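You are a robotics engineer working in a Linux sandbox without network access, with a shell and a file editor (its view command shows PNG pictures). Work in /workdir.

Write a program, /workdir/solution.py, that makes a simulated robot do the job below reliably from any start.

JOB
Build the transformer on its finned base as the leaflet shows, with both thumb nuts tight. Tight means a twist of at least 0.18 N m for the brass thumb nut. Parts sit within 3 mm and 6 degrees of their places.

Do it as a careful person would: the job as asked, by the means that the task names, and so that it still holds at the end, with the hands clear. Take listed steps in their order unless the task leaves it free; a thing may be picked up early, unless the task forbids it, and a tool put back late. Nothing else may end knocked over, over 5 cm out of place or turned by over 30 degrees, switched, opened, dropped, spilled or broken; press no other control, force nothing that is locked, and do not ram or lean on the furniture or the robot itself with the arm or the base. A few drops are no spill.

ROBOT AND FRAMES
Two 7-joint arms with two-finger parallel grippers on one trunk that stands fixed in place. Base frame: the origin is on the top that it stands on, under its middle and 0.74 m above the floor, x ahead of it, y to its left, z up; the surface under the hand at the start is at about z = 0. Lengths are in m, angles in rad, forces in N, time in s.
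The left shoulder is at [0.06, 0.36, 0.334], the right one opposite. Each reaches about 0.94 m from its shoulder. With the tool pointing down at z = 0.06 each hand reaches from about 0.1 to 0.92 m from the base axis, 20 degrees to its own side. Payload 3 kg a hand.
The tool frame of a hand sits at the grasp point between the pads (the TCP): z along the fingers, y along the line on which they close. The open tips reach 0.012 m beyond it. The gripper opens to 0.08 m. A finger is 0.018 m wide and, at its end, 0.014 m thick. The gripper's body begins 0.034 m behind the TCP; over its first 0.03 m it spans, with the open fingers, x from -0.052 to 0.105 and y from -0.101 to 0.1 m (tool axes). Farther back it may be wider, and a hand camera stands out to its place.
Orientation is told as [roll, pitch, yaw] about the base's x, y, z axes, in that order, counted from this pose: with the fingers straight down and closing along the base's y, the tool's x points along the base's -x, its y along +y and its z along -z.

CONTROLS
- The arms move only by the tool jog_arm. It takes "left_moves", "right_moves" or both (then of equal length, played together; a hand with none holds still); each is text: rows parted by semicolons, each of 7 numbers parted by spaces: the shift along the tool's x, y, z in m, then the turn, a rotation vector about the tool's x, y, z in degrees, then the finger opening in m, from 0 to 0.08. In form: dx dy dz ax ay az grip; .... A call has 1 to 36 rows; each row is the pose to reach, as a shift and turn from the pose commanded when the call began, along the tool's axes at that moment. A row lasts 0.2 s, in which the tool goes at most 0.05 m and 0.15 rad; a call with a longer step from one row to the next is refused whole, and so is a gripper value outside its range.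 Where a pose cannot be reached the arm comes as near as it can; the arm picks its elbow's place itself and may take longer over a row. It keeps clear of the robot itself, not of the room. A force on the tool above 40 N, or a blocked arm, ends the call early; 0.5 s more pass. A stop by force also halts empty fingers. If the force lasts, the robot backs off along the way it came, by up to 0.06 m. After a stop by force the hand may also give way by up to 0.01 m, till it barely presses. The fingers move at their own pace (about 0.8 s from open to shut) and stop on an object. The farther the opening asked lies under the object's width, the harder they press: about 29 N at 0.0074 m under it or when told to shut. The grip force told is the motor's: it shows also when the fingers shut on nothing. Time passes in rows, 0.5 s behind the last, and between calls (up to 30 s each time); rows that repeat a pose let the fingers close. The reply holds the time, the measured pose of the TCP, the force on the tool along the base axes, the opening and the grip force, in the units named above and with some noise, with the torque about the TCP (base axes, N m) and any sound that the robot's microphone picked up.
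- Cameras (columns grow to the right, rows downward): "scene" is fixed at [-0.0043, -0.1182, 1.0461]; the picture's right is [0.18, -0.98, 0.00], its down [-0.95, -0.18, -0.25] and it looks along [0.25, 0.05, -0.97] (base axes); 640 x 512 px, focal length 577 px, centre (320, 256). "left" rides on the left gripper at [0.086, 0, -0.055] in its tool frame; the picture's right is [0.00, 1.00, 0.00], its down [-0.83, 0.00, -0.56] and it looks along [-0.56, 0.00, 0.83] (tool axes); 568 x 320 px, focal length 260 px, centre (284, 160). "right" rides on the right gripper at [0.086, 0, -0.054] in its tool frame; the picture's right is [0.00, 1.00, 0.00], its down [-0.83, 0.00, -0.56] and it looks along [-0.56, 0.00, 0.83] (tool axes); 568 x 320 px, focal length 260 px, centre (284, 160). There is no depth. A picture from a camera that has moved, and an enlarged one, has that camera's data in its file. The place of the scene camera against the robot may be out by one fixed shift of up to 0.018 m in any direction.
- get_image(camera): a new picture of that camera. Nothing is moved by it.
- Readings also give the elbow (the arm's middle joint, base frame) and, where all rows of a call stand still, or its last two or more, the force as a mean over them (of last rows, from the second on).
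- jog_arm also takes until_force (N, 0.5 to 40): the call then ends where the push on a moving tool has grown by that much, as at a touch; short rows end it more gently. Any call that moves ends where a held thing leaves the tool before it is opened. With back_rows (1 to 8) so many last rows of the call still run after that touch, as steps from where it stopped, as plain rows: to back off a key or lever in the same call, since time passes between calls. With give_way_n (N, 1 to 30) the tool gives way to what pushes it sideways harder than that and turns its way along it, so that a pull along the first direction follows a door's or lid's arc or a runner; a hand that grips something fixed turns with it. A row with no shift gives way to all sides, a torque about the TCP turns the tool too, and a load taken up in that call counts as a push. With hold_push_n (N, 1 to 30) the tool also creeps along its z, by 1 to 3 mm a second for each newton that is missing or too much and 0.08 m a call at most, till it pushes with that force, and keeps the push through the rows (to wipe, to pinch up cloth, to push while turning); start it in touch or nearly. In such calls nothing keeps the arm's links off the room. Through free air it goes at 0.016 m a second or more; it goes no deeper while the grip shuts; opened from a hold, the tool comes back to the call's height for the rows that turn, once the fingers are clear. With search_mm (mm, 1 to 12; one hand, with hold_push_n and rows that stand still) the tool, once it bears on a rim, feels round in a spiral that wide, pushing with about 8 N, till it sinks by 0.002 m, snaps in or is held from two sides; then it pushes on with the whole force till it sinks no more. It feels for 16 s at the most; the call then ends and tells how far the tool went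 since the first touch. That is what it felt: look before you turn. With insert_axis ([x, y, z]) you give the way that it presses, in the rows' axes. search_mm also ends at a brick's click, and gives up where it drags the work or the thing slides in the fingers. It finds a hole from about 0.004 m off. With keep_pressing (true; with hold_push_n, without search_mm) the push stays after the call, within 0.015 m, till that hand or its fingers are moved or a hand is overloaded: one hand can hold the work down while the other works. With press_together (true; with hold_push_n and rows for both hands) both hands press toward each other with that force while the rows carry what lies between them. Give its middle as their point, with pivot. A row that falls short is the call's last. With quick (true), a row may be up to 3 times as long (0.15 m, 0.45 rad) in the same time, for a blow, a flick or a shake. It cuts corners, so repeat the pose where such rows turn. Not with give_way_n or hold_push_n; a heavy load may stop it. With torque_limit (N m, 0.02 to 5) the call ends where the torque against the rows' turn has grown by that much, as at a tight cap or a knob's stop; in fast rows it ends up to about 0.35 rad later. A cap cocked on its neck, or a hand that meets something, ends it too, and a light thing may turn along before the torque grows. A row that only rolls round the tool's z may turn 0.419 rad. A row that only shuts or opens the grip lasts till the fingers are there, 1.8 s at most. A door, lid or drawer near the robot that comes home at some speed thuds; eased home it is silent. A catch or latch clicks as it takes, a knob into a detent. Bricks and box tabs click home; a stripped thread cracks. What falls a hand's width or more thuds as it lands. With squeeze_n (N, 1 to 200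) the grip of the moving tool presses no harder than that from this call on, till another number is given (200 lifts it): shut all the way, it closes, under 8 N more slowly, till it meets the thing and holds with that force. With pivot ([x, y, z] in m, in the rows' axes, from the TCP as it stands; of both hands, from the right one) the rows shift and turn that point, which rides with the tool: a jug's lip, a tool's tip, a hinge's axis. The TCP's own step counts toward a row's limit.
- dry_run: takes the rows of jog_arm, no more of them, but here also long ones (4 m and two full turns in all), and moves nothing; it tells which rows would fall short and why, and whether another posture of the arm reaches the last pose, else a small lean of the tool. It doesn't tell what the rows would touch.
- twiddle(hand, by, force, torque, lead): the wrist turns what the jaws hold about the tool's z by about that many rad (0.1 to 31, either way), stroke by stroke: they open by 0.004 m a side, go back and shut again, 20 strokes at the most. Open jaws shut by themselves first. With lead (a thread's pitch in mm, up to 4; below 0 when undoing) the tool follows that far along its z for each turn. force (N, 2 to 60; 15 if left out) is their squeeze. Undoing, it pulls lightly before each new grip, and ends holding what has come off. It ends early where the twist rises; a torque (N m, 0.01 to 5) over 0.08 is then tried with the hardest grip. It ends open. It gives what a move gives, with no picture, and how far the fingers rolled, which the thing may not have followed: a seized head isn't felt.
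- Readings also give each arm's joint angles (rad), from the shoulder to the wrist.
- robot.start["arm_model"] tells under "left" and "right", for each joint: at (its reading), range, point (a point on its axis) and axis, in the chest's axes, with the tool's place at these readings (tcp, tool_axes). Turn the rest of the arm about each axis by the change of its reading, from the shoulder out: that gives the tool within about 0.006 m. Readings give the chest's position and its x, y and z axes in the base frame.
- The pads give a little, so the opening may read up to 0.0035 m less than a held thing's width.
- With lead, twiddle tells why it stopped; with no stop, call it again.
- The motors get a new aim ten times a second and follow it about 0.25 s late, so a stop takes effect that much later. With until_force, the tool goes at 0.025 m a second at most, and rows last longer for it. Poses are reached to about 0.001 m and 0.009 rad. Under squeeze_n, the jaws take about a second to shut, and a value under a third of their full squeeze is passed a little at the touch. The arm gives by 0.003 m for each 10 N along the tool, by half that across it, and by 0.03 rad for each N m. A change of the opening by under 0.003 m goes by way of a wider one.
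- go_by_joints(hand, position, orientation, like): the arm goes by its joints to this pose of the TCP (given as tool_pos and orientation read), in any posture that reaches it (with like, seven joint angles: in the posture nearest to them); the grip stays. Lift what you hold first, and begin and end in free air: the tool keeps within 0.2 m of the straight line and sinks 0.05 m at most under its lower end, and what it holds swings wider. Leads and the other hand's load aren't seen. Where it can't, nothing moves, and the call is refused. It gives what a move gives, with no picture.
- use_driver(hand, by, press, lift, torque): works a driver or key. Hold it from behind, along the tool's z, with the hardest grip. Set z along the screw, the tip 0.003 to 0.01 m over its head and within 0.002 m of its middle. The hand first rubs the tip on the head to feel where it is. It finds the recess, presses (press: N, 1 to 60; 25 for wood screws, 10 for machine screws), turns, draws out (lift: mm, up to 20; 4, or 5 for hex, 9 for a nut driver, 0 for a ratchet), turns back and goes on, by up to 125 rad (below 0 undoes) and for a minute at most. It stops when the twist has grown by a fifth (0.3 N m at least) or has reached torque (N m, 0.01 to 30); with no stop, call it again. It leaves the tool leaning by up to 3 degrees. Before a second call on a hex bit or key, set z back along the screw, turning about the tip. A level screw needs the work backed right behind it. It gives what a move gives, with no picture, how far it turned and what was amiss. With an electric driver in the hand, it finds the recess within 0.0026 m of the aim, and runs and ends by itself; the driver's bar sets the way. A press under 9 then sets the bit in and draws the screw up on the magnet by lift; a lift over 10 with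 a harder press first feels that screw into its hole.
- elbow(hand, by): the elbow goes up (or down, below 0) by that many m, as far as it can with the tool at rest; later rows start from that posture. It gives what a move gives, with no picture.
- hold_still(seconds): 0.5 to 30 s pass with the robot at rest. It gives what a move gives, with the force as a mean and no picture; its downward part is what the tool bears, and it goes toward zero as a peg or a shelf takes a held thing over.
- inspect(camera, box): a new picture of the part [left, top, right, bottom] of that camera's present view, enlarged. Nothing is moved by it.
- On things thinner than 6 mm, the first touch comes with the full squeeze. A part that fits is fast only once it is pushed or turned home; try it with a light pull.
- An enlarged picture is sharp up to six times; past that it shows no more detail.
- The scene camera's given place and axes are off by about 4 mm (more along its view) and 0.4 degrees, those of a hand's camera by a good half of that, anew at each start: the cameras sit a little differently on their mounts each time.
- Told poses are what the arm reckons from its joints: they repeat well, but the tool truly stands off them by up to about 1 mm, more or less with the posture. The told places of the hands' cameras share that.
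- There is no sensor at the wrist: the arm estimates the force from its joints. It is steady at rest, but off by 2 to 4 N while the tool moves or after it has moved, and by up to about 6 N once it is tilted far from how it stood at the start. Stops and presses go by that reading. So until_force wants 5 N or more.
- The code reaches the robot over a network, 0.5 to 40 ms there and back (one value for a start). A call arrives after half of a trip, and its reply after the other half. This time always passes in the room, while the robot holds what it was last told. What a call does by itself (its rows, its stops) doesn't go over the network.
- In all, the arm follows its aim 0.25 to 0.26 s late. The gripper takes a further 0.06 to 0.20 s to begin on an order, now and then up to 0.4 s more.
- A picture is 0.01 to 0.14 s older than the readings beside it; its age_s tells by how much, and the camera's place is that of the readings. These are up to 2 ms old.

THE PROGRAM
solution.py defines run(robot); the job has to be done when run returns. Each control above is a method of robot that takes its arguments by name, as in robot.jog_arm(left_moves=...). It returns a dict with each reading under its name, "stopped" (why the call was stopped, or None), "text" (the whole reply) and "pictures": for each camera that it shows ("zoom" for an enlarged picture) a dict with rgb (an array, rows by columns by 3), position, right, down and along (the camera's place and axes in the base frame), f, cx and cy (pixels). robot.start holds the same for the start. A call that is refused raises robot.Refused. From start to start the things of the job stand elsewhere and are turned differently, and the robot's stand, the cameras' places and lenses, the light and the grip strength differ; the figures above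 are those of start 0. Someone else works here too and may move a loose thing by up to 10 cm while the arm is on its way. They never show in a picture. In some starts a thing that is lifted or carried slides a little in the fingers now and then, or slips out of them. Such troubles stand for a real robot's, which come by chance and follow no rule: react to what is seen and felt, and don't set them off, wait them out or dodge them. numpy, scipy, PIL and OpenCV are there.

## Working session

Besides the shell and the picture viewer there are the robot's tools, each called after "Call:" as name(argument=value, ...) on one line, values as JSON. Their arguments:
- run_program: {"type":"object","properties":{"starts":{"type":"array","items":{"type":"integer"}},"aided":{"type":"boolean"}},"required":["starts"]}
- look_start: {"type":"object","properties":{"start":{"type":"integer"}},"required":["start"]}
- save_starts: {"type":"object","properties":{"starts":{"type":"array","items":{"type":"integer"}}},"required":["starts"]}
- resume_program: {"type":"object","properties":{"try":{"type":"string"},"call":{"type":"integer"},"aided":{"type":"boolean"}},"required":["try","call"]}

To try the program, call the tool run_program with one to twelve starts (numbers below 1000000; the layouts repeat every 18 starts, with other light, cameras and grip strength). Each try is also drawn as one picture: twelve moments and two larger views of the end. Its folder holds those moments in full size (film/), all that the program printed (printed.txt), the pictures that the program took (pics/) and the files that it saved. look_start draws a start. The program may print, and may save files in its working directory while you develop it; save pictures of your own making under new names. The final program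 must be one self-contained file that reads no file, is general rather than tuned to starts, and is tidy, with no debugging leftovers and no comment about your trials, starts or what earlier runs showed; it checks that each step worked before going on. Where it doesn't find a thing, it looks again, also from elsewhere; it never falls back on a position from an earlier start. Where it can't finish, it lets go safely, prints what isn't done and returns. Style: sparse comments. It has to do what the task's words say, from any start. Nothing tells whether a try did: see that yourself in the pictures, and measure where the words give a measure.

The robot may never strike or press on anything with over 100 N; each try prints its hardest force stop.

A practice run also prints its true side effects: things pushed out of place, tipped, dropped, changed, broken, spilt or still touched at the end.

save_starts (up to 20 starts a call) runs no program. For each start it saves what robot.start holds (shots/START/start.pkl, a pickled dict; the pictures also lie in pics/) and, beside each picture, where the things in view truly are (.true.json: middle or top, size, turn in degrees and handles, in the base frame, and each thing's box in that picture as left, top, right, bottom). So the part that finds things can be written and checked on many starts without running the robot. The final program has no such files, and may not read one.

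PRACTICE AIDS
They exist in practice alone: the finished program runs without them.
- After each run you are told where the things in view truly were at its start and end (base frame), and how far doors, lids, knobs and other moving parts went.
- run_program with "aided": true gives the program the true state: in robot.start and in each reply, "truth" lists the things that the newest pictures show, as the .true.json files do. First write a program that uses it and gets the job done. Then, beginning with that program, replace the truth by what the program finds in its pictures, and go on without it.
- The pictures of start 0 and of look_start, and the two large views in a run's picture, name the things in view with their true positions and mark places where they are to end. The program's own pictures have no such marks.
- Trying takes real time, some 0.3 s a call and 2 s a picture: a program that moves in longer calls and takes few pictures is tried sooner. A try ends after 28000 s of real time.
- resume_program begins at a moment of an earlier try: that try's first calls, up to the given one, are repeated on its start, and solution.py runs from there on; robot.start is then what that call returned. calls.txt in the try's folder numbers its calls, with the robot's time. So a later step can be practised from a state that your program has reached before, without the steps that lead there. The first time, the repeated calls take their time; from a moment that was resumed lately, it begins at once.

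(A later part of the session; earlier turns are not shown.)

Call:
run_program(starts=[0], aided=true)

```text
start 0: the program ran to its end; ended at 1 s after 5 calls; force stops 0; side effects: none; picture: runs/003_start0/film.png
truly, at the start (base frame, m): transformer base middle [0.261, -0.126, 0.055], turned 179.0 degrees; ferrite core middle [0.247, 0.163, 0.016], turned 107.0 degrees; wound coil middle [0.262, 0.293, 0.009], turned -40.0 degrees; wound coil middle [0.245, -0.03, 0.014], turned -80.0 degrees; ferrite core middle [0.315, -0.271, 0.016], turned -103.0 degrees; clamp bar middle [0.217, -0.516, 0.005], turned 156.0 degrees; brass thumb nut middle [0.324, -0.415, 0.008], turned 144.0 degrees; brass thumb nut middle [0.104, -0.094, 0.008], turned 56.0 degrees; leaflet middle [0.515, -0.03, 0.133], turned -86.0 degrees
truly, at the end (base frame, m): transformer base middle [0.261, -0.126, 0.055], turned 179.0 degrees; ferrite core middle [0.247, 0.163, 0.016], turned 107.0 degrees; wound coil middle [0.262, 0.293, 0.009], turned -40.0 degrees; wound coil middle [0.245, -0.03, 0.014], turned -80.0 degrees; ferrite core middle [0.315, -0.271, 0.016], turned -103.0 degrees; clamp bar middle [0.217, -0.516, 0.005], turned 156.0 degrees; brass thumb nut middle [0.324, -0.415, 0.008], turned 144.0 degrees; brass thumb nut middle [0.104, -0.094, 0.008], turned 56.0 degrees; leaflet middle [0.515, -0.03, 0.133], turned -86.0 degrees
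02, 0.01]
right_gripper_width: 0.08
right_finger_force: 0.1
right_joint angles: [-0.201, -0.435, 0.065, 2.74, 0.035, 0.836, -0.169]
right_elbow: [0.004, -0.3431, 0.655]
left joints allow a turn about the tool's z of: [4.189, -1.396]
chest position: [0.0001, -0.0001, 0.3339]
chest axes: [[1.0, 0.0, 0.0], [0.0, 1.0, 0.0], [0.0, 0.0, 1.0]] dict_keys(['stopped', 'text', 'time', 'left_tool_pos', 'left_orientation', 'left_force', 'left_wrist_torque', 'left_gripper_width', 'left_finger_force', 'left_joint angles', 'left_elbow', 'right_tool_pos', 'right_orientation', 'right_force', 'right_wrist_torque', 'right_gripper_width', 'right_finger_force', 'right_joint angles', 'right_elbow', "left joints allow a turn about the tool's z of", 'chest position', 'chest axes', 'truth', 'pictures']) dict_keys([])
4.00 times; it has an f, cx and cy of its own
{'position': array([0.4344, 0.0663, 0.3885]), 'right': array([ 0.0016,  1.    , -0.0014]), 'down': array([ 8.268e-01, -5.000e-04,  5.625e-01]), 'along': array([ 0.5625, -0.002 , -0.8268]), 'f': 1039.1, 'cx': 336.0, 'cy': 240.0, 'age_s': 0.039} (320, 568, 3)
{'stopped': None, 'text': 'every row is in reach', 'every row is in reach': '', 'truth': [{'name': 'transformer base', 'centre': [0.261, -0.126, 0.055], 'size': [0.14, 0.09, 0.109], 'yaw': 179.0, 'tilt': 0, 'foot_top_z': [0.0, 0.109]}, {'name': 'ferrite core', 'centre': [0.247, 0.163, 0.016], 'size': [0.065, 0.027, 0.032], 'yaw': 107.0, 'tilt': 0, 'foot_top_z': [0.0, 0.033]}, {'name': 'wound coil', 'centre': [0.262, 0.293, 0.009], 'size': [0.043, 0.052, 0.017], 'yaw': -40.0, 'tilt': 0, 'foot_top_z': [0.0, 0.017]}, {'name': 'wound coil', 'centre': [0.245, -0.03, 0.014], 'size': [0.043, 0.052, 0.027], 'yaw': -80.0, 'tilt': 0, 'foot_top_z': [0.0, 0.027]}, {'name': 'ferrite core', 'centre':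 [0.315, -0.271, 0.016], 'size': [0.065, 0.027, 0.032], 'yaw': -103.0, 'tilt': 180, 'foot_top_z': [0.0, 0.033]}, {'name': 'clamp bar', 'centre': [0.217, -0.516, 0.005], 'size': [0.118, 0.02, 0.01], 'yaw': 156.0, 'tilt': 0, 'foot_top_z': [0.0, 0.01]}, {'name': 'brass thumb nut', 'centre': [0.324, -0.415, 0.008], 'size': [0.026, 0.026, 0.016], 'yaw': 144.0, 'tilt': 0, 'foot_top_z': [0.0, 0.016]}, {'name': 'brass thumb nut', 'centre': [0.104, -0.094, 0.008], 'size': [0.026, 0.026, 0.016], 'yaw': 56.0, 'tilt': 0, 'foot_top_z': [0.0, 0.016]}, {'name': 'leaflet', 'centre': [0.515, -0.03, 0.133], 'size': [0.42, 0.193, 0.265], 'yaw': -86.0, 'tilt': 0, 'foot_top_z': [0.0, 0.265]}], 'pictures': {}}
```

```bash
cd /workdir; ls -R runs/003_start0 | head -40; cat runs/003_start0/calls.txt; cut -c1-300 runs/003_start0/printed.txt | head -80
```

```text
runs/003_start0:
calls.txt
film
film.png
pics
printed.txt
solution.py

runs/003_start0/film:
00_0s.png
01_0s.png
02_0s.png
03_0s.png
04_0s.png
05_0s.png
06_1s.png
07_1s.png
08_1s.png
09_1s.png
10_1s.png
11_1s.png

runs/003_start0/pics:
000_left.json
000_left.png
000_right.json
000_right.png
000_scene.json
000_scene.png
001_zoom.json
001_zoom.png
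002_left.json
002_left.png
004_zoom.json
004_zoom.png
1 0.0 s inspect
2 0.1 s get_image
3 1.2 s jog_arm
4 1.2 s inspect
5 1.2 s dry_run
['Refused', 'start']
2.46 times; it has an f, cx and cy of its own
{'position': array([-0.0043, -0.1182,  1.0461]), 'right': array([ 0.1815, -0.9834,  0.    ]), 'down': array([-0.9522, -0.1758, -0.25  ]), 'along': array([ 0.2458,  0.0454, -0.9683]), 'f': 1421.4, 'cx': 320.0, 'cy': 627.7, 'age_s': 0.043} (512, 640, 3)
taken dict_keys(['stopped', 'text', 'taken', 'truth', 'pictures'])
time: 1.2
left_tool_pos: [0.5211, 0.0658, 0.3345]
left_orientation: [-0.002, -0.002, 0.0]
left_force: [0.9, -2.0, -0.8]
left_wrist_torque: [0.23, 0.06, 0.1]
left_gripper_width: 0.08
left_finger_force: 0.0
left_joint angles: [0.503, -0.003, 0.065, 2.068, 0.002, 1.075, 0.565]
left_elbow: [0.1281, 0.3158, 0.6502]
right_tool_pos: [0.4267, -0.4115, 0.2522]
right_orientation: [0.0, 0.0, 0.002]
right_force: [0.0, 0.4, -0.1]
right_wrist_torque: [0.06, 0.02, 0.01]
right_gripper_width: 0.08
right_finger_force: 0.1
right_joint angles: [-0.201, -0.435, 0.065, 2.74, 0.035, 0.836, -0.169]
right_elbow: [0.004, -0.3431, 0.655]
left joints allow a turn about the tool's z of: [4.189, -1.396]
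chest position: [0.0001, -0.0001, 0.3339]
chest axes: [[1.0, 0.0, 0.0], [0.0, 1.0, 0.0], [0.0, 0.0, 1.0]] dict_keys(['stopped', 'text', 'time', 'left_tool_pos', 'left_orientation', 'left_force', 'left_wrist_torque', 'left_gripper_width', 'left_finger_force', 'left_joint angles', 'left_elbow', 'right_tool_pos', 'right_orientation', 'right_fo
4.00 times; it has an f, cx and cy of its own
{'position': array([0.4344, 0.0663, 0.3885]), 'right': array([ 0.0016,  1.    , -0.0014]), 'down': array([ 8.268e-01, -5.000e-04,  5.625e-01]), 'along': array([ 0.5625, -0.002 , -0.8268]), 'f': 1039.1, 'cx': 336.0, 'cy': 240.0, 'age_s': 0.039} (320, 568, 3)
{'stopped': None, 'text': 'every row is in reach', 'every row is in reach': '', 'truth': [{'name': 'transformer base', 'centre': [0.261, -0.126, 0.055], 'size': [0.14, 0.09, 0.109], 'yaw': 179.0, 'tilt': 0, 'foot_top_z': [0.0, 0.109]}, {'name': 'ferrite core', 'centre': [0.247, 0.163, 0.016], 'size'
```

```bash
cd /workdir; cat > solution.py <<'E'
import numpy as np
def run(robot):
    p = robot.start['pictures']['scene']
    if p['position'][2] > 0.8:   # 6
        boxes = [[195,105,305,193],[275,85,385,173],[330,55,440,143],[205,155,315,243],[290,140,420,244]]
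    else:
        boxes = [[255,285,405,405],[200,380,310,468],[420,420,520,500],[425,340,525,420],[380,280,520,392],[330,310,440,398]]
    for b in boxes:
        robot.inspect(camera='scene', box=b)
E
```

```text
(no output)
```

Call:
run_program(starts=[6,2])

```text
start 6: the program ran to its end; ended at 0 s after 5 calls; force stops 0; side effects: none; picture: runs/004_start6/film.png
truly, at the start (base frame, m): transformer base middle [0.259, 0.139, 0.055], turned -84.0 degrees; ferrite core middle [0.349, -0.004, 0.016], turned 116.0 degrees; wound coil middle [0.148, 0.137, 0.009], turned 117.0 degrees; wound coil middle [0.126, 0.231, 0.014], turned -68.0 degrees; ferrite core middle [0.307, -0.179, 0.016], turned -90.0 degrees; clamp bar middle [0.137, -0.158, 0.005], turned 87.0 degrees; brass thumb nut middle [0.262, -0.013, 0.008], turned 81.0 degrees; brass thumb nut middle [0.379, -0.263, 0.008], turned 130.0 degrees; leaflet middle [0.508, 0.027, 0.133], turned -89.0 degrees
truly, at the end (base frame, m): transformer base middle [0.259, 0.139, 0.055], turned -84.0 degrees; ferrite core middle [0.349, -0.004, 0.016], turned 116.0 degrees; wound coil middle [0.148, 0.137, 0.009], turned 117.0 degrees; wound coil middle [0.126, 0.231, 0.014], turned -68.0 degrees; ferrite core middle [0.307, -0.179, 0.016], turned -90.0 degrees; clamp bar middle [0.137, -0.158, 0.005], turned 87.0 degrees; brass thumb nut middle [0.262, -0.013, 0.008], turned 81.0 degrees; brass thumb nut middle [0.379, -0.263, 0.008], turned 130.0 degrees; leaflet middle [0.508, 0.027, 0.133], turned -89.0 degrees

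start 2: the program ran to its end; ended at 0 s after 6 calls; force stops 0; side effects: none; picture: runs/004_start2/film.png
truly, at the start (base frame, m): 
truly, at the end (base frame, m):
```

```bash
cd /workdir; cat > my/mont.py <<'E'
import sys, cv2, numpy as np
def mont(files, out, cols=3, w=None):
    ims=[cv2.imread(f) if isinstance(f,str) else f for f in files]
    if w: ims=[cv2.resize(i,(w,int(i.shape[0]*w/i.shape[1])),interpolation=cv2.INTER_AREA) for i in ims]
    H=max(i.shape[0] for i in ims); W=max(i.shape[1] for i in ims)
    rows=(len(ims)+cols-1)//cols
    o=np.zeros((H*rows,W*cols,3),np.uint8)
    for k,i in enumerate(ims):
        o[k//cols*H:k//cols*H+i.shape[0],k%cols*W:k%cols*W+i.shape[1]]=i
        if isinstance(files[k],str): cv2.putText(o,files[k].split('/')[-1][:-4],(k%cols*W+4,k//cols*H+16),0,.5,(255,0,255),1)
    cv2.imwrite(out,o)
if __name__=='__main__':
    mont(sys.argv[4:],sys.argv[1],int(sys.argv[2]),int(sys.argv[3]))
E
python3 my/mont.py my/a.png 3 0 runs/004_start6/pics/*zoom.png; python3 my/mont.py my/b.png 3 0 runs/004_start2/pics/*zoom.png
```

```text
(no output)
```

View /workdir/my/a.png

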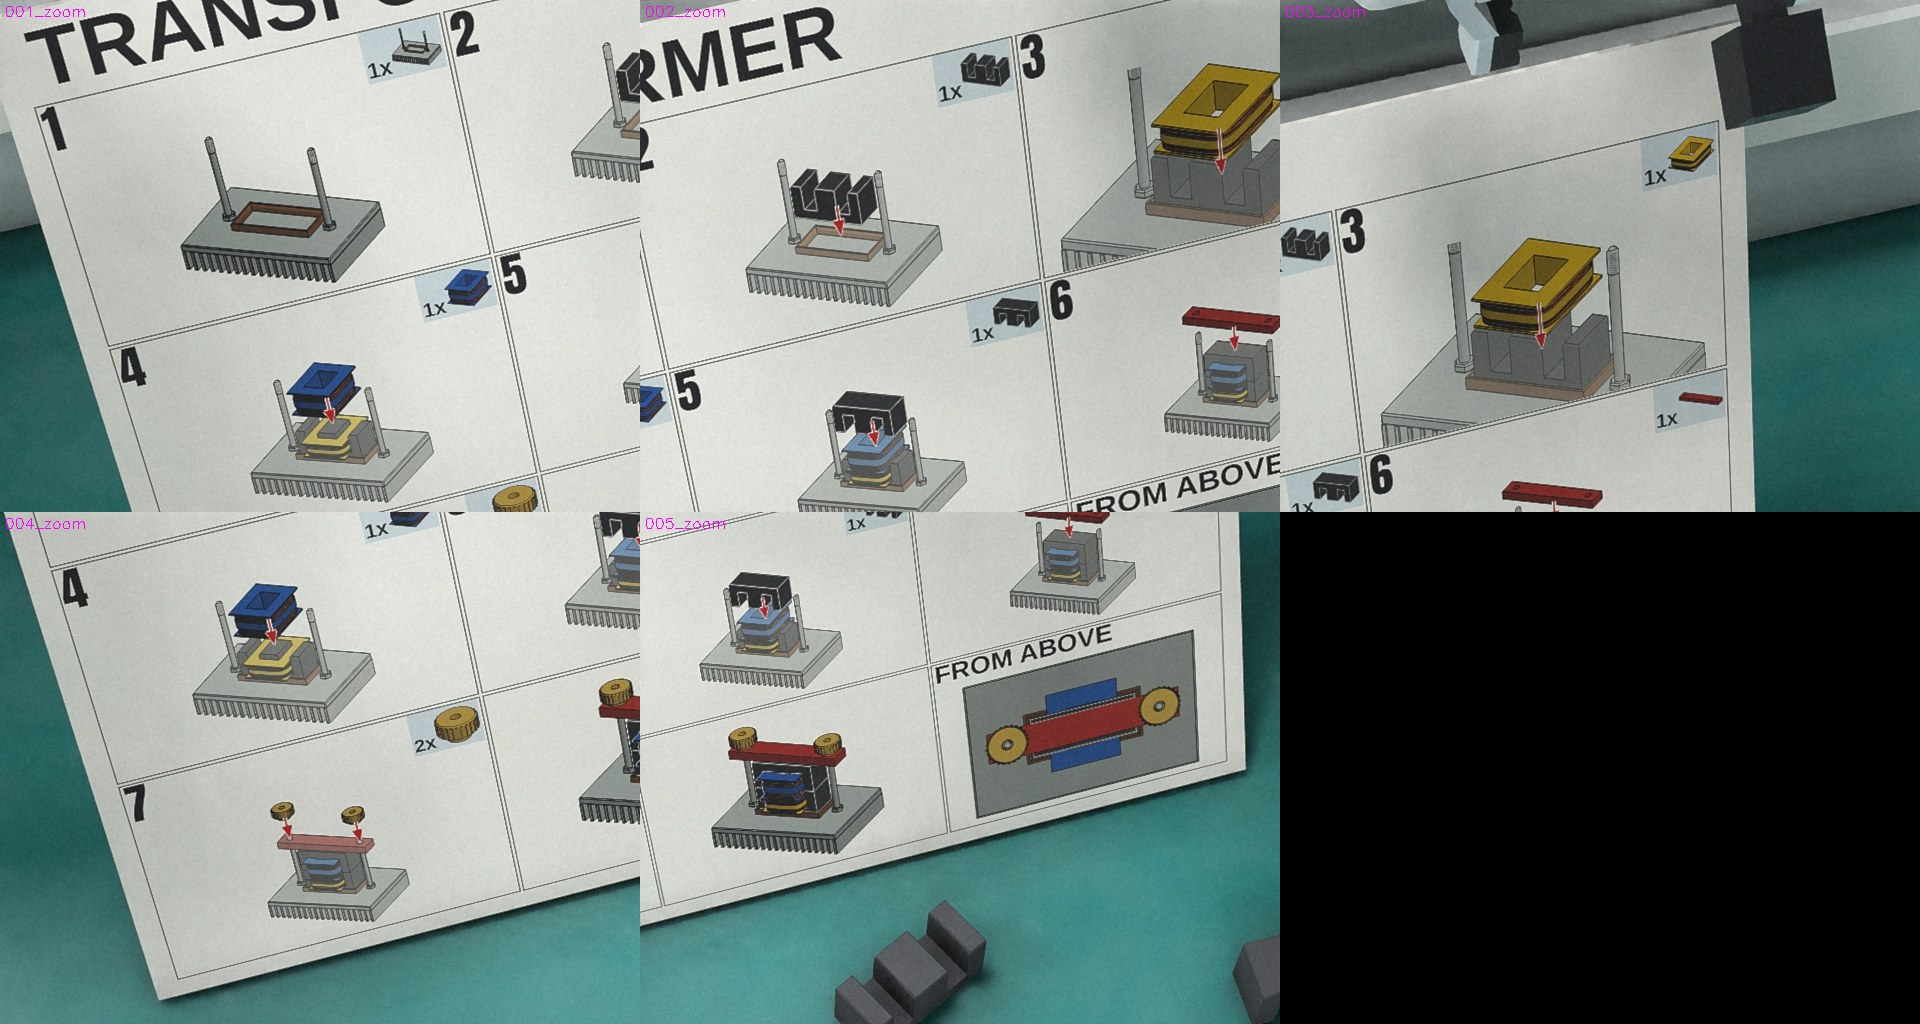

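View /workdir/my/b.png

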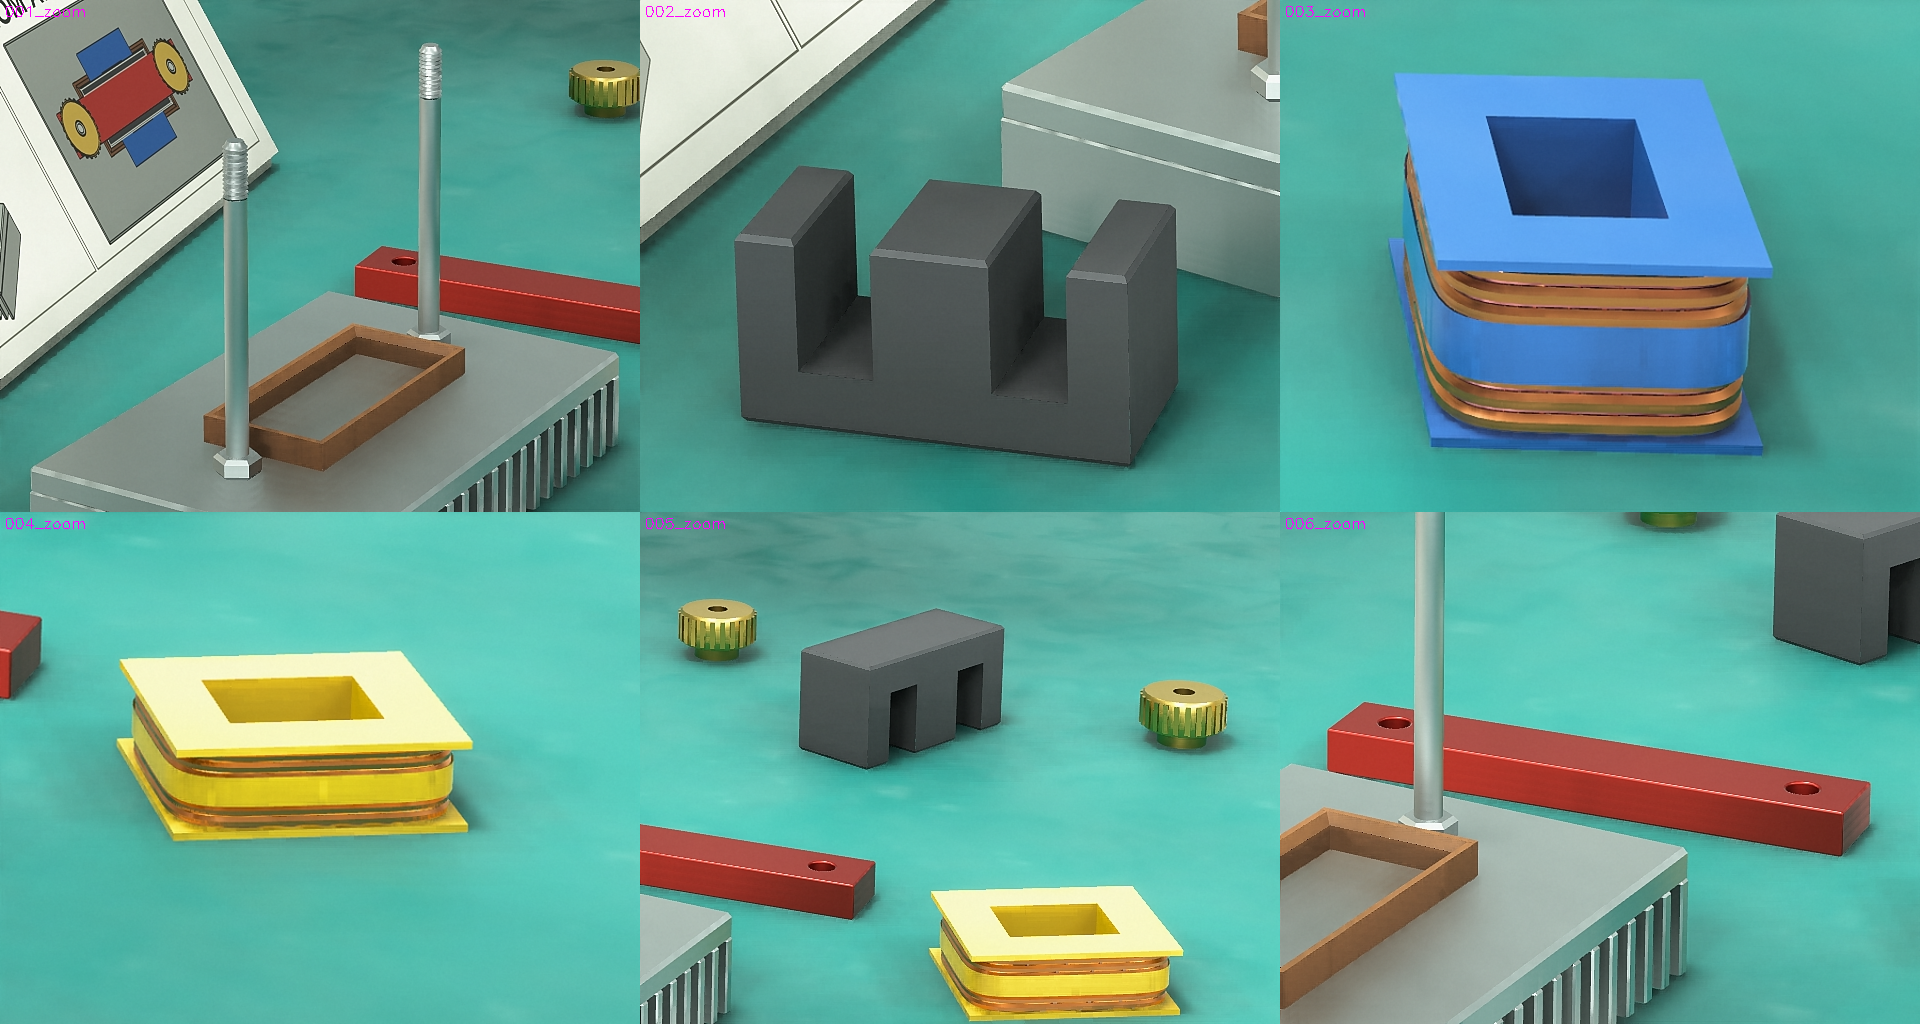

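```bash
cd /workdir; cat > my/devlib.py <<'E'
import numpy as np, pickle
from scipy.spatial.transform import Rotation as Rot
R0=np.diag([-1.,1,-1])
def orient(yaw,pitch=0,roll=0): return Rot.from_euler('xyz',[roll,pitch,yaw]).as_matrix()@R0
class Dev:
    def __init__(s,robot):
        s.robot=robot; s.r=robot.start; s.grip={'left':.08,'right':.08}; s.log=[]
    def pose(s,h):
        return np.array(s.r[h+'_tool_pos']), Rot.from_euler('xyz',s.r[h+'_orientation']).as_matrix()@R0
    def move(s,h,p,R=None,grip=None,step=.045,hold=1,**kw):
        p0,Ra=s.pose(h)
        if R is None: R=Ra
        if grip is not None: s.grip[h]=grip
        d=Ra.T@(np.array(p)-p0); w=Rot.from_matrix(Ra.T@R).as_rotvec()
        n=int(max(1,np.ceil(np.linalg.norm(d)/step),np.ceil(np.linalg.norm(w)/.14)))
        rows=[np.r_[d*k/n,np.degrees(w)*k/n,s.grip[h]] for k in range(1,n+1)]
        rows+= [rows[-1]]*hold
        s.r=s.robot.jog_arm(**{h+'_moves':'; '.join(' '.join('%.5f'%v for v in r) for r in rows)},**kw)
        p1,R1=s.pose(h)
        print(h,'move',np.round(p,4),'err mm',np.round((p1-p)*1e3,1),'deg',np.round(np.degrees(Rot.from_matrix(R1@R.T).as_rotvec()),2),'F',s.r[h+'_force'],'w',s.r[h+'_gripper_width'],s.r['stopped'] or '')
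        return s.r
    def cam(s,h):
        p,R=s.pose(h)
        return p+R@[.086,0,-.055], R@np.array([[0,1,0],[-.827,0,-.562],[-.562,0,.827]]).T
    def aim(s,h,target,dist,yaw,pitch=0):
        R=orient(yaw,pitch)
        c=np.array(target)-dist*(R@[-.562,0,.827])
        return s.move(h,c-R@[.086,0,-.055],R)
    def zoom(s,h,pt=None,z=1,tag=''):
        if z==1: r=s.robot.get_image(camera=h); pic=r['pictures'][h]
        else:
            c,Rc=s.cam(h); q=Rc.T@(np.array(pt)-c); u,v=284+260*q[0]/q[2],160+260*q[1]/q[2]
            w,hh=284/z,160/z
            u=np.clip(u,w,568-w); v=np.clip(v,hh,320-hh)
            r=s.robot.inspect(camera=h,box=[int(u-w),int(v-hh),int(u+w),int(v+hh)]); pic=r['pictures']['zoom']
        s.log.append(dict(pic=pic,hand=h,pose=s.pose(h),tag=tag,width=s.r[h+'_gripper_width'],q=s.r[h+'_joint angles']))
        return pic
    def save(s): pickle.dump(s.log,open('log.pkl','wb'))
E
cat my/devlib.py > solution.py; cat >> solution.py <<'E'
def run(robot):
    d=Dev(robot)
    B=[0.261,-0.126,0.04]
    d.move('left',[0.45,0.15,0.35]); d.move('left',[0.35,0.36,0.3])
    d.move('right',[0.35,-0.35,0.3])
    d.aim('right',B,0.22,0); d.zoom('right',tag='full'); d.zoom('right',B,1.8,'base')
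    for yaw in (0.8,1.57,2.3,3.14):
        d.aim('right',B,0.22,yaw); d.zoom('right',B,1.8,'base')
    d.aim('right',B,0.22,1.57,-0.5); d.zoom('right',B,1.8,'base')
    d.aim('right',B,0.22,1.57,0.4); d.zoom('right',B,1.8,'base')
    for tag,P in (('coreD',[0.315,-0.271,0.016]),('nut',[0.324,-0.415,0.008]),('blue',[0.245,-0.03,0.014])):
        for yaw in (1.57,0.2,-1.0):
            d.aim('right',P,0.25 if tag=='blue' else 0.2,yaw); d.zoom('right',P,3.5 if tag!='nut' else 6,tag)
    d.move('right',[0.35,-0.35,0.3],orient(0))
    for tag,P in (('core',[0.247,0.163,0.016]),('yellow',[0.262,0.293,0.009])):
        for yaw in (-1.57,-0.2,1.0):
            d.aim('left',P,0.2,yaw); d.zoom('left',P,3.5,tag)
    d.save()
E
```

```text
(no output)
```

Call:
run_program(starts=[0])

```text
start 0: the program ran to its end; ended at 53 s after 49 calls; force stops 0; side effects: none; picture: runs/005_start0/film.png
truly, at the start (base frame, m): transformer base middle [0.261, -0.126, 0.055], turned 179.0 degrees; ferrite core middle [0.247, 0.163, 0.016], turned 107.0 degrees; wound coil middle [0.262, 0.293, 0.009], turned -40.0 degrees; wound coil middle [0.245, -0.03, 0.014], turned -80.0 degrees; ferrite core middle [0.315, -0.271, 0.016], turned -103.0 degrees; clamp bar middle [0.217, -0.516, 0.005], turned 156.0 degrees; brass thumb nut middle [0.324, -0.415, 0.008], turned 144.0 degrees; brass thumb nut middle [0.104, -0.094, 0.008], turned 56.0 degrees; leaflet middle [0.515, -0.03, 0.133], turned -86.0 degrees
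truly, at the end (base frame, m): transformer base middle [0.261, -0.126, 0.055], turned 179.0 degrees; ferrite core middle [0.247, 0.163, 0.016], turned 107.0 degrees; wound coil middle [0.262, 0.293, 0.009], turned -40.0 degrees; wound coil middle [0.245, -0.03, 0.014], turned -80.0 degrees; ferrite core middle [0.315, -0.271, 0.016], turned -103.0 degrees; brass thumb nut middle [0.324, -0.415, 0.008], turned 144.0 degrees; brass thumb nut middle [0.104, -0.094, 0.008], turned 56.0 degrees; leaflet middle [0.515, -0.03, 0.133], turned -86.0 degrees
r mm [-0.2 -0.1 -0.4] deg [ 0.16  0.33 -0.23] F [-2.1, 1.1, -1.2] w 0.08 
right move [ 0.261  -0.1636  0.1669] err mm [0.3 0.2 0.8] deg [ 0.   -0.17  0.23] F [-1.5, 0.4, -0.2] w 0.08 
right move [ 0.2861 -0.1541  0.1669] err mm [ 0.  -0.3 -0.3] deg [-0.07  0.25  0.  ] F [-2.4, -0.8, -0.4] w 0.08 
right move [ 0.2986 -0.1261  0.1669] err mm [-0.1 -0.  -0.1] deg [-0.06 -0.23 -0.29] F [-2.8, -0.9, -1.0] w 0.08 
right move [ 0.2609 -0.2199  0.1334] err mm [14.8 34.1 11.6] deg [-8.07 -8.1  31.83] F [0.3, 0.4, -1.0] w 0.08 
right move [ 0.261  -0.1112  0.1716] err mm [-0.  -0.1  0.2] deg [ 0.06 -0.11  0.1 ] F [-2.6, -3.0, -1.0] w 0.08 
right move [ 0.315  -0.2974  0.1264] err mm [-0.7 -0.2  0.3] deg [-0.17  0.17  0.06] F [-0.8, 1.3, -1.5] w 0.08 
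right move [ 0.2891 -0.2762  0.1264] err mm [ 22.1 -18.    0.7] deg [ 0.17  0.17 66.35] F [-1.3, 0.1, -0.8] w 0.08 
right move [ 0.3007 -0.2488  0.1264] err mm [-0.   0.3 -0.8] deg [-0.3  -0.06  0.29] F [-1.0, -1.0, -0.9] w 0.08 
right move [ 0.324  -0.4414  0.1184] err mm [-21.2 174.4   6.6] deg [-8.0000e-02 -1.9000e-01 -1.3304e+02] F [-1.2, -0.8, -1.7] w 0.08 
right move [ 0.2981 -0.4202  0.1184] err mm [  4.7 153.4   6.6] deg [ -0.15  -0.08 -54.55] F [-1.6, -1.1, -1.6] w 0.08 
right move [ 0.3097 -0.3928  0.1184] err mm [ -6.9 126.    6.6] deg [-1.600e-01  1.000e-02  1.421e+01] F [-1.5, -1.0, -1.5] w 0.08 
right move [ 0.245  -0.0845  0.1658] err mm [-0.5  0.2  0.1] deg [-0.    0.11  0.17] F [-2.0, -1.9, -1.8] w 0.08 
right move [ 0.1916 -0.0408  0.1658] err mm [ 0.5 -0.2  0.3] deg [-0.17 -0.03 -0.29] F [-1.8, -1.5, -0.5] w 0.08 
right move [0.2156 0.0159 0.1658] err mm [ 0.5 -0.2 -0.3] deg [ 0.52 -0.07  0.11] F [-1.2, -1.8, -1.4] w 0.08 
right move [ 0.35 -0.35  0.3 ] err mm [-0.8  0.9  1.5] deg [-0.17 -0.11 -0.  ] F [-1.6, -0.3, -2.3] w 0.08 
left move [0.247  0.1894 0.1264] err mm [32.6 49.4 51.2] deg [ 0.39  0.09 26.3 ] F [0.1, -0.3, 0.8] w 0.08 
left move [0.2211 0.1682 0.1264] err mm [54.5 63.6 47.3] deg [  0.07   0.6  -47.95] F [-0.4, -0.1, 1.8] w 0.08 
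left move [0.2327 0.1408 0.1264] err mm [0.5 0.  0.4] deg [-0.21 -0.    0.11] F [0.3, 1.2, 0.2] w 0.08 
left move [0.262  0.3194 0.1194] err mm [ -23.  -146.4    6. ] deg [ 1.2000e-01 -7.0000e-02  1.1986e+02] F [0.4, -1.3, 0.8] w 0.08 
left move [0.2361 0.2982 0.1194] err mm [   4.2 -123.6    6. ] deg [ 0.14  0.26 40.45] F [0.9, -0.9, -0.8] w 0.08 
left move [0.2477 0.2708 0.1194] err mm [ -6.5 -94.    5.9] deg [  0.42   0.56 -27.22] F [0.2, 0.0, -0.5] w 0.08
```

```bash
cd /workdir; ls runs/005_start0; cat runs/005_start0/printed.txt
```

```text
calls.txt
film
film.png
log.pkl
pics
printed.txt
solution.py
left move [0.45 0.15 0.35] err mm [ 0.  -0.6  0.1] deg [-0.11 -0.11 -0.  ] F [1.9, -0.7, 0.1] w 0.08 
left move [0.35 0.36 0.3 ] err mm [-0.3  0.1  0.6] deg [-0.    0.11  0.  ] F [0.3, -0.6, 0.5] w 0.08 
right move [ 0.35 -0.35  0.3 ] err mm [-0.9 -0.6 -0.4] deg [ 0.   -0.11  0.  ] F [-1.4, -1.6, 1.3] w 0.08 
right move [ 0.2234 -0.126   0.1669] err mm [0.4 0.4 0.9] deg [-0.11 -0.11  0.11] F [-0.4, -0.2, -1.2] w 0.08 
right move [ 0.2348 -0.153   0.1669] err mm [-0.2 -0.1 -0.4] deg [ 0.16  0.33 -0.23] F [-2.1, 1.1, -1.2] w 0.08 
right move [ 0.261  -0.1636  0.1669] err mm [0.3 0.2 0.8] deg [ 0.   -0.17  0.23] F [-1.5, 0.4, -0.2] w 0.08 
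right move [ 0.2861 -0.1541  0.1669] err mm [ 0.  -0.3 -0.3] deg [-0.07  0.25  0.  ] F [-2.4, -0.8, -0.4] w 0.08 
right move [ 0.2986 -0.1261  0.1669] err mm [-0.1 -0.  -0.1] deg [-0.06 -0.23 -0.29] F [-2.8, -0.9, -1.0] w 0.08 
right move [ 0.2609 -0.2199  0.1334] err mm [14.8 34.1 11.6] deg [-8.07 -8.1  31.83] F [0.3, 0.4, -1.0] w 0.08 
right move [ 0.261  -0.1112  0.1716] err mm [-0.  -0.1  0.2] deg [ 0.06 -0.11  0.1 ] F [-2.6, -3.0, -1.0] w 0.08 
right move [ 0.315  -0.2974  0.1264] err mm [-0.7 -0.2  0.3] deg [-0.17  0.17  0.06] F [-0.8, 1.3, -1.5] w 0.08 
right move [ 0.2891 -0.2762  0.1264] err mm [ 22.1 -18.    0.7] deg [ 0.17  0.17 66.35] F [-1.3, 0.1, -0.8] w 0.08 
right move [ 0.3007 -0.2488  0.1264] err mm [-0.   0.3 -0.8] deg [-0.3  -0.06  0.29] F [-1.0, -1.0, -0.9] w 0.08 
right move [ 0.324  -0.4414  0.1184] err mm [-21.2 174.4   6.6] deg [-8.0000e-02 -1.9000e-01 -1.3304e+02] F [-1.2, -0.8, -1.7] w 0.08 
right move [ 0.2981 -0.4202  0.1184] err mm [  4.7 153.4   6.6] deg [ -0.15  -0.08 -54.55] F [-1.6, -1.1, -1.6] w 0.08 
right move [ 0.3097 -0.3928  0.1184] err mm [ -6.9 126.    6.6] deg [-1.600e-01  1.000e-02  1.421e+01] F [-1.5, -1.0, -1.5] w 0.08 
right move [ 0.245  -0.0845  0.1658] err mm [-0.5  0.2  0.1] deg [-0.    0.11  0.17] F [-2.0, -1.9, -1.8] w 0.08 
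right move [ 0.1916 -0.0408  0.1658] err mm [ 0.5 -0.2  0.3] deg [-0.17 -0.03 -0.29] F [-1.8, -1.5, -0.5] w 0.08 
right move [0.2156 0.0159 0.1658] err mm [ 0.5 -0.2 -0.3] deg [ 0.52 -0.07  0.11] F [-1.2, -1.8, -1.4] w 0.08 
right move [ 0.35 -0.35  0.3 ] err mm [-0.8  0.9  1.5] deg [-0.17 -0.11 -0.  ] F [-1.6, -0.3, -2.3] w 0.08 
left move [0.247  0.1894 0.1264] err mm [32.6 49.4 51.2] deg [ 0.39  0.09 26.3 ] F [0.1, -0.3, 0.8] w 0.08 
left move [0.2211 0.1682 0.1264] err mm [54.5 63.6 47.3] deg [  0.07   0.6  -47.95] F [-0.4, -0.1, 1.8] w 0.08 
left move [0.2327 0.1408 0.1264] err mm [0.5 0.  0.4] deg [-0.21 -0.    0.11] F [0.3, 1.2, 0.2] w 0.08 
left move [0.262  0.3194 0.1194] err mm [ -23.  -146.4    6. ] deg [ 1.2000e-01 -7.0000e-02  1.1986e+02] F [0.4, -1.3, 0.8] w 0.08 
left move [0.2361 0.2982 0.1194] err mm [   4.2 -123.6    6. ] deg [ 0.14  0.26 40.45] F [0.9, -0.9, -0.8] w 0.08 
left move [0.2477 0.2708 0.1194] err mm [ -6.5 -94.    5.9] deg [  0.42   0.56 -27.22] F [0.2, 0.0, -0.5] w 0.08 
```

```bash
cd /workdir; cat > my/showlog.py <<'E'
import pickle,sys,cv2
sys.path.insert(0,'/workdir/my')
from mont import mont
L=pickle.load(open(sys.argv[1],'rb'))
idx=[int(a) for a in sys.argv[4:]] or range(len(L))
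ims=[]
for i in idx:
    im=L[i]['pic']['rgb'][:,:,::-1].copy(); cv2.putText(im,'%d %s'%(i,L[i].get('tag','')),(4,16),0,.5,(255,0,255),1); ims.append(im)
mont(ims,sys.argv[2],int(sys.argv[3]))
E
python3 my/showlog.py runs/005_start0/log.pkl my/a.png 3 0 1 2 3 5 6 8 10 14 15 19 21
```

```text
(no output)
```

View /workdir/my/a.png

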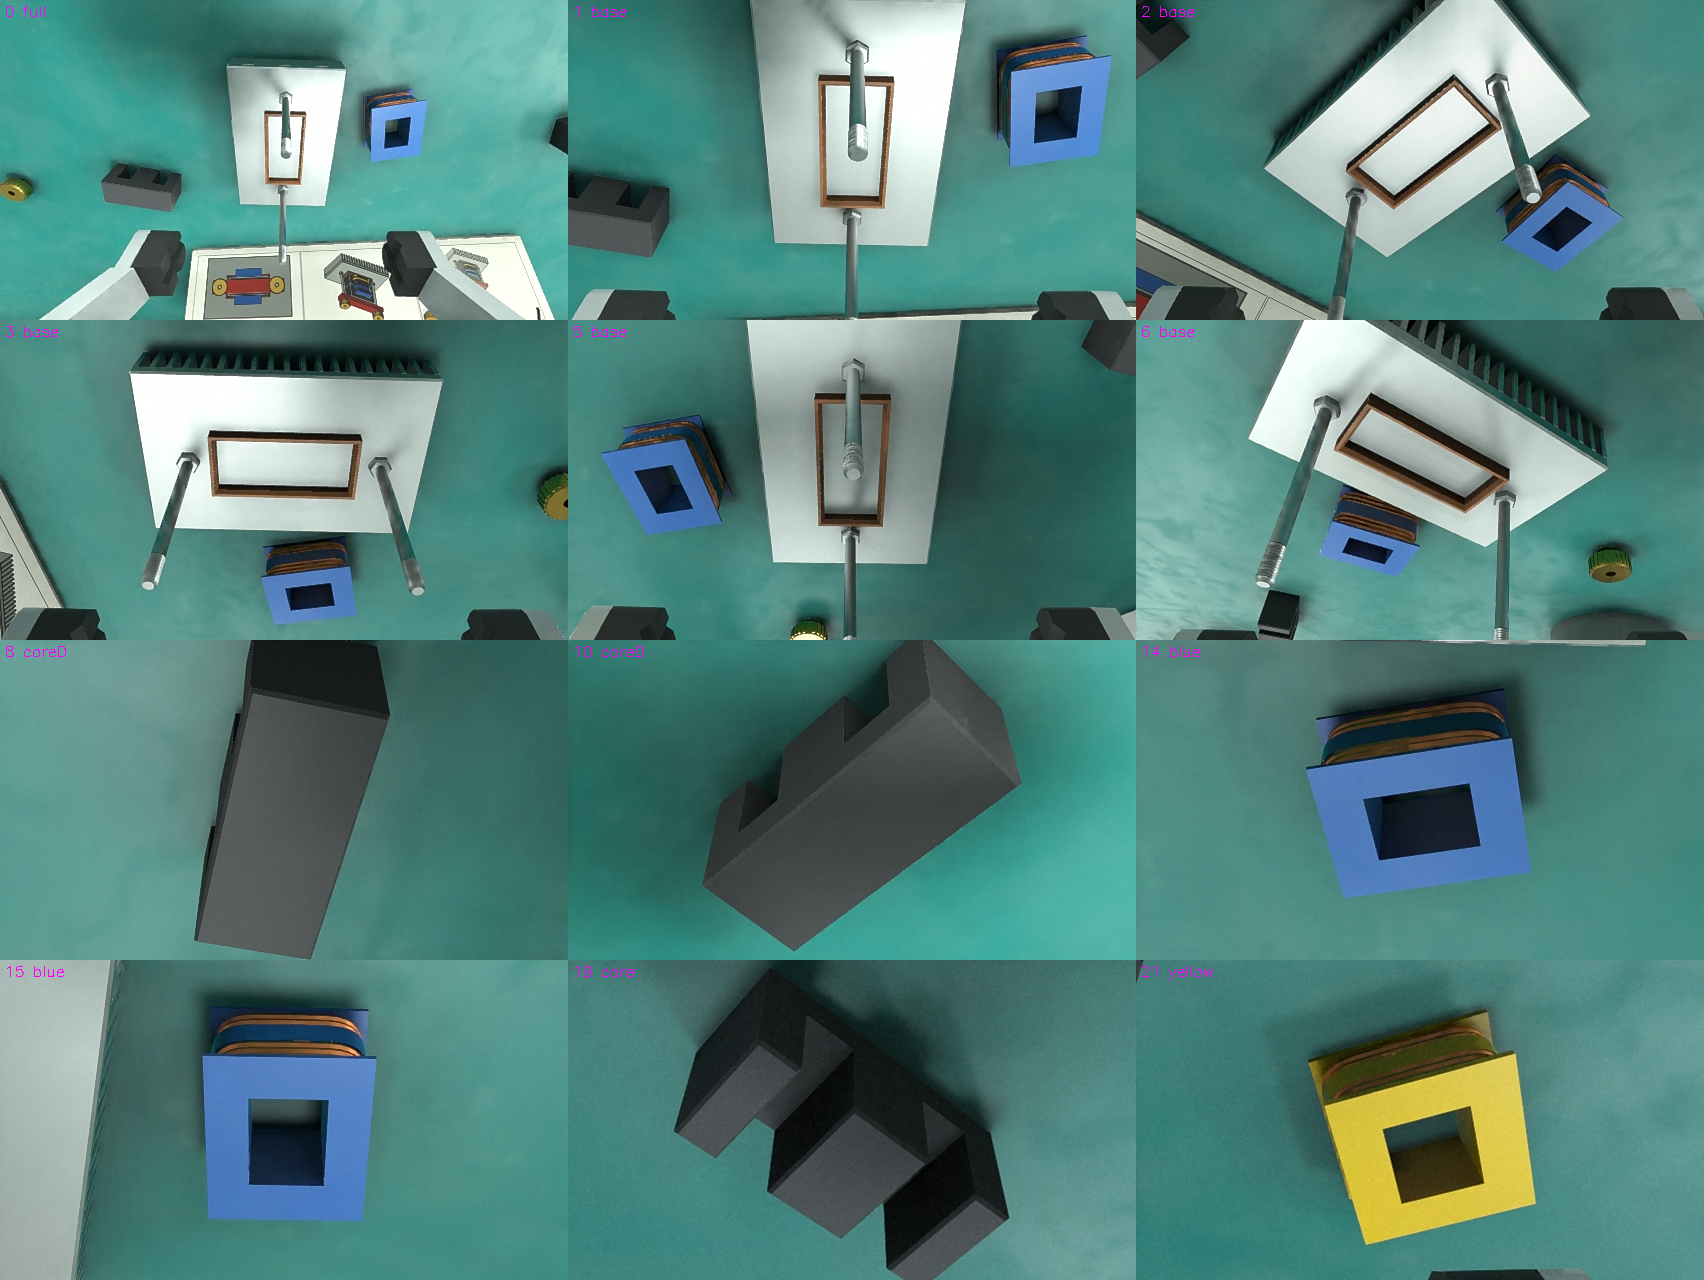

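```bash
cd /workdir; cat > my/meas.py <<'E'
import numpy as np, cv2, pickle
from scipy.spatial.transform import Rotation as Rot
from scipy.optimize import least_squares
def rect(x0,x1,y0,y1,z): 
    c=[(x0,y0,z),(x1,y0,z),(x1,y1,z),(x0,y1,z)]
    return [(c[i],c[(i+1)%4]) for i in range(4)]
def crect(hx,hy,z): return rect(-hx,hx,-hy,hy,z)
def samples(edges,n=24):
    P=[];T=[]
    for a,b in edges:
        a=np.array(a,float);b=np.array(b,float)
        t=np.linspace(.08,.92,n)[:,None]; P.append(a+t*(b-a)); T.append(np.tile((b-a)/np.linalg.norm(b-a),(n,1)))
    return np.vstack(P),np.vstack(T)
def camof(e,corr=np.zeros(6)):
    p=e['pic']; Rc=np.c_[p['right'],p['down'],p['along']]; u,_,vt=np.linalg.svd(Rc); Rc=u@vt
    return np.array(p['position'])+Rc@corr[:3]*1e-3, Rc@Rot.from_rotvec(corr[3:]*1e-3).as_matrix()
def proj(e,P,corr=np.zeros(6)):
    c,Rc=camof(e,corr); q=(P-c)@Rc; p=e['pic']
    return np.c_[p['cx']-.5+p['f']*q[:,0]/q[:,2],p['cy']-.5+p['f']*q[:,1]/q[:,2]]
def hidden(P,c,boxes,eps=3e-4):
    h=np.zeros(len(P),bool); d=c-P
    for lo,hi in boxes:
        lo=np.array(lo)+eps;hi=np.array(hi)-eps
        with np.errstate(all='ignore'): a=(lo-P)/d;b=(hi-P)/d
        t0=np.minimum(a,b).max(1);t1=np.maximum(a,b).min(1)
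        h|=(t1>np.maximum(t0,0))&(t0<1)
    return h
def search(img,uv,n,r):
    s=np.arange(-r-1,r+1.01,.5); t=np.c_[-n[:,1],n[:,0]]
    prof=0
    for k in(-1,0,1):
        g=uv[:,None]+s[None,:,None]*n[:,None]+k*1.5*t[:,None]
        prof=prof+cv2.remap(img,g[...,0].astype('f4'),g[...,1].astype('f4'),cv2.INTER_LINEAR,borderMode=cv2.BORDER_REPLICATE)/3
    G=np.linalg.norm(prof[:,2:]-prof[:,:-2],axis=2); s=s[1:-1]
    pk=(G[:,1:-1]>=G[:,:-2])&(G[:,1:-1]>G[:,2:])
    sc=np.where(pk,np.minimum(G[:,1:-1],25)*np.exp(-.5*(s[1:-1]/(r*.7))**2)+G[:,1:-1]*.02,0)
    k=sc.argmax(1)+1; i=np.arange(len(uv))
    a,b,c=G[i,k-1],G[i,k],G[i,k+1]
    off=s[k]+.25*(a-c)/np.minimum(a-2*b+c,-1e-6)
    return off,np.where(sc.max(1)>0,b,0)
def fit(views,model,x0,prior,ranges=(10,6,4,3,2,2),show=None):
    """model(x,k)->edges(world),hidden fn, corr"""
    x=np.array(x0,float)
    for r in ranges:
        obs=[]
        for k,e in enumerate(views):
            P,T,vis,corr=model(x,k)
            uv=proj(e,P,corr); t=proj(e,P+1e-4*T,corr)-uv; t/=np.linalg.norm(t,axis=1)[:,None]; n=np.c_[-t[:,1],t[:,0]]
            img=cv2.GaussianBlur(e['pic']['rgb'].astype('f4'),(0,0),.7)
            off,st=search(img,uv,n,r); H,W=img.shape[:2]
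            ok=vis&(st>4)&(uv[:,0]>2)&(uv[:,0]<W-3)&(uv[:,1]>2)&(uv[:,1]<H-3)
            obs.append((ok,uv+off[:,None]*n,n))
        def res(x):
            o=[]
            for k,e in enumerate(views):
                P,T,vis,corr=model(x,k); ok,m,n=obs[k]
                o.append((((proj(e,P,corr)-m)*n).sum(1))[ok])
            return np.concatenate(o+[(x-x0)/prior*.3])
        s=least_squares(res,x,loss='cauchy',f_scale=max(.4,r/5),max_nfev=12); x=s.x
    print('med abs res',np.median(np.abs(s.fun)),len(s.fun))
    if show:
        ims=[]
        for k,e in enumerate(views):
            P,T,vis,corr=model(x,k); im=cv2.resize(e['pic']['rgb'][:,:,::-1],None,fx=1.5,fy=1.5)
            for (u,v),ok in zip((proj(e,P,corr)+.5)*1.5-.5,vis):
                if ok and 0<=u<im.shape[1]-1 and 0<=v<im.shape[0]-1: im[int(round(v)),int(round(u))]=(255,0,255)
            ims.append(im)
        from mont import mont
        mont(ims[:4],show,2)
    return x
def rz(a): return Rot.from_euler('z',a).as_matrix()
E
cat > my/m1.py <<'E'
from meas import *
L=pickle.load(open('runs/005_start0/log.pkl','rb'))
V=[L[i] for i in (1,3,6,2,4,5,7)]
names='x y yaw H px py fx fy fh ix iy sx sr c0 c1 c2 r0 r1 r2'.split()
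def model(x,k):
    X,Y,yaw,H,px,py,fx,fy,fh,ix,iy,sx,sr=x[:13]*1e-3; corr=x[13:19]
    R=rz(yaw); t=np.array([X,Y,0]); c=(camof(V[k],corr)[0]-t)@R
    E=crect(px,py,H)+crect(fx,fy,H)+crect(fx,fy,H+fh)+crect(ix,iy,H)
    for s in(-1,1):
        d=np.array([s*sx,0])-c[:2]; d/=np.linalg.norm(d); n=np.array([-d[1],d[0]])
        for q in(-1,1): E.append(((s*sx+q*sr*n[0],q*sr*n[1],H+.01),(s*sx+q*sr*n[0],q*sr*n[1],.092)))
    P,T=samples(E)
    B=[((-fx,-fy,H-.01),(fx,-iy,H+fh)),((-fx,iy,H-.01),(fx,fy,H+fh)),((-fx,-fy,H-.01),(-ix,fy,H+fh)),((ix,-fy,H-.01),(fx,fy,H+fh))]
    return P@R.T+t,T@R.T,~hidden(P,c,B,1e-4),corr
x0=np.array([261,-126,np.radians(179)*1e3,25,69.5,44.5,36,17,6,33,14,47,3,0,0,0,0,0,0.])
pr=np.array([2,2,20,5,.5,.5,3,3,2,3,3,3,1,3,3,3,4,4,4.])
x=fit(V,model,x0,pr,(14,10,8,6,4,3,2,2),'my/a.png')
print(dict(zip(names,np.round(x,2).tolist())))
E
python3 my/m1.py
```

```text
med abs res 0.21736253637800074 2613
{'x': 261.12, 'y': -125.1, 'yaw': 3129.82, 'H': 27.25, 'px': 68.9, 'py': 44.02, 'fx': 35.84, 'fy': 16.79, 'fh': 6.69, 'ix': 32.86, 'iy': 13.92, 'sx': 46.83, 'sr': 2.75, 'c0': -1.21, 'c1': 1.27, 'c2': 1.15, 'r0': 0.53, 'r1': 5.35, 'r2': -11.22}
```

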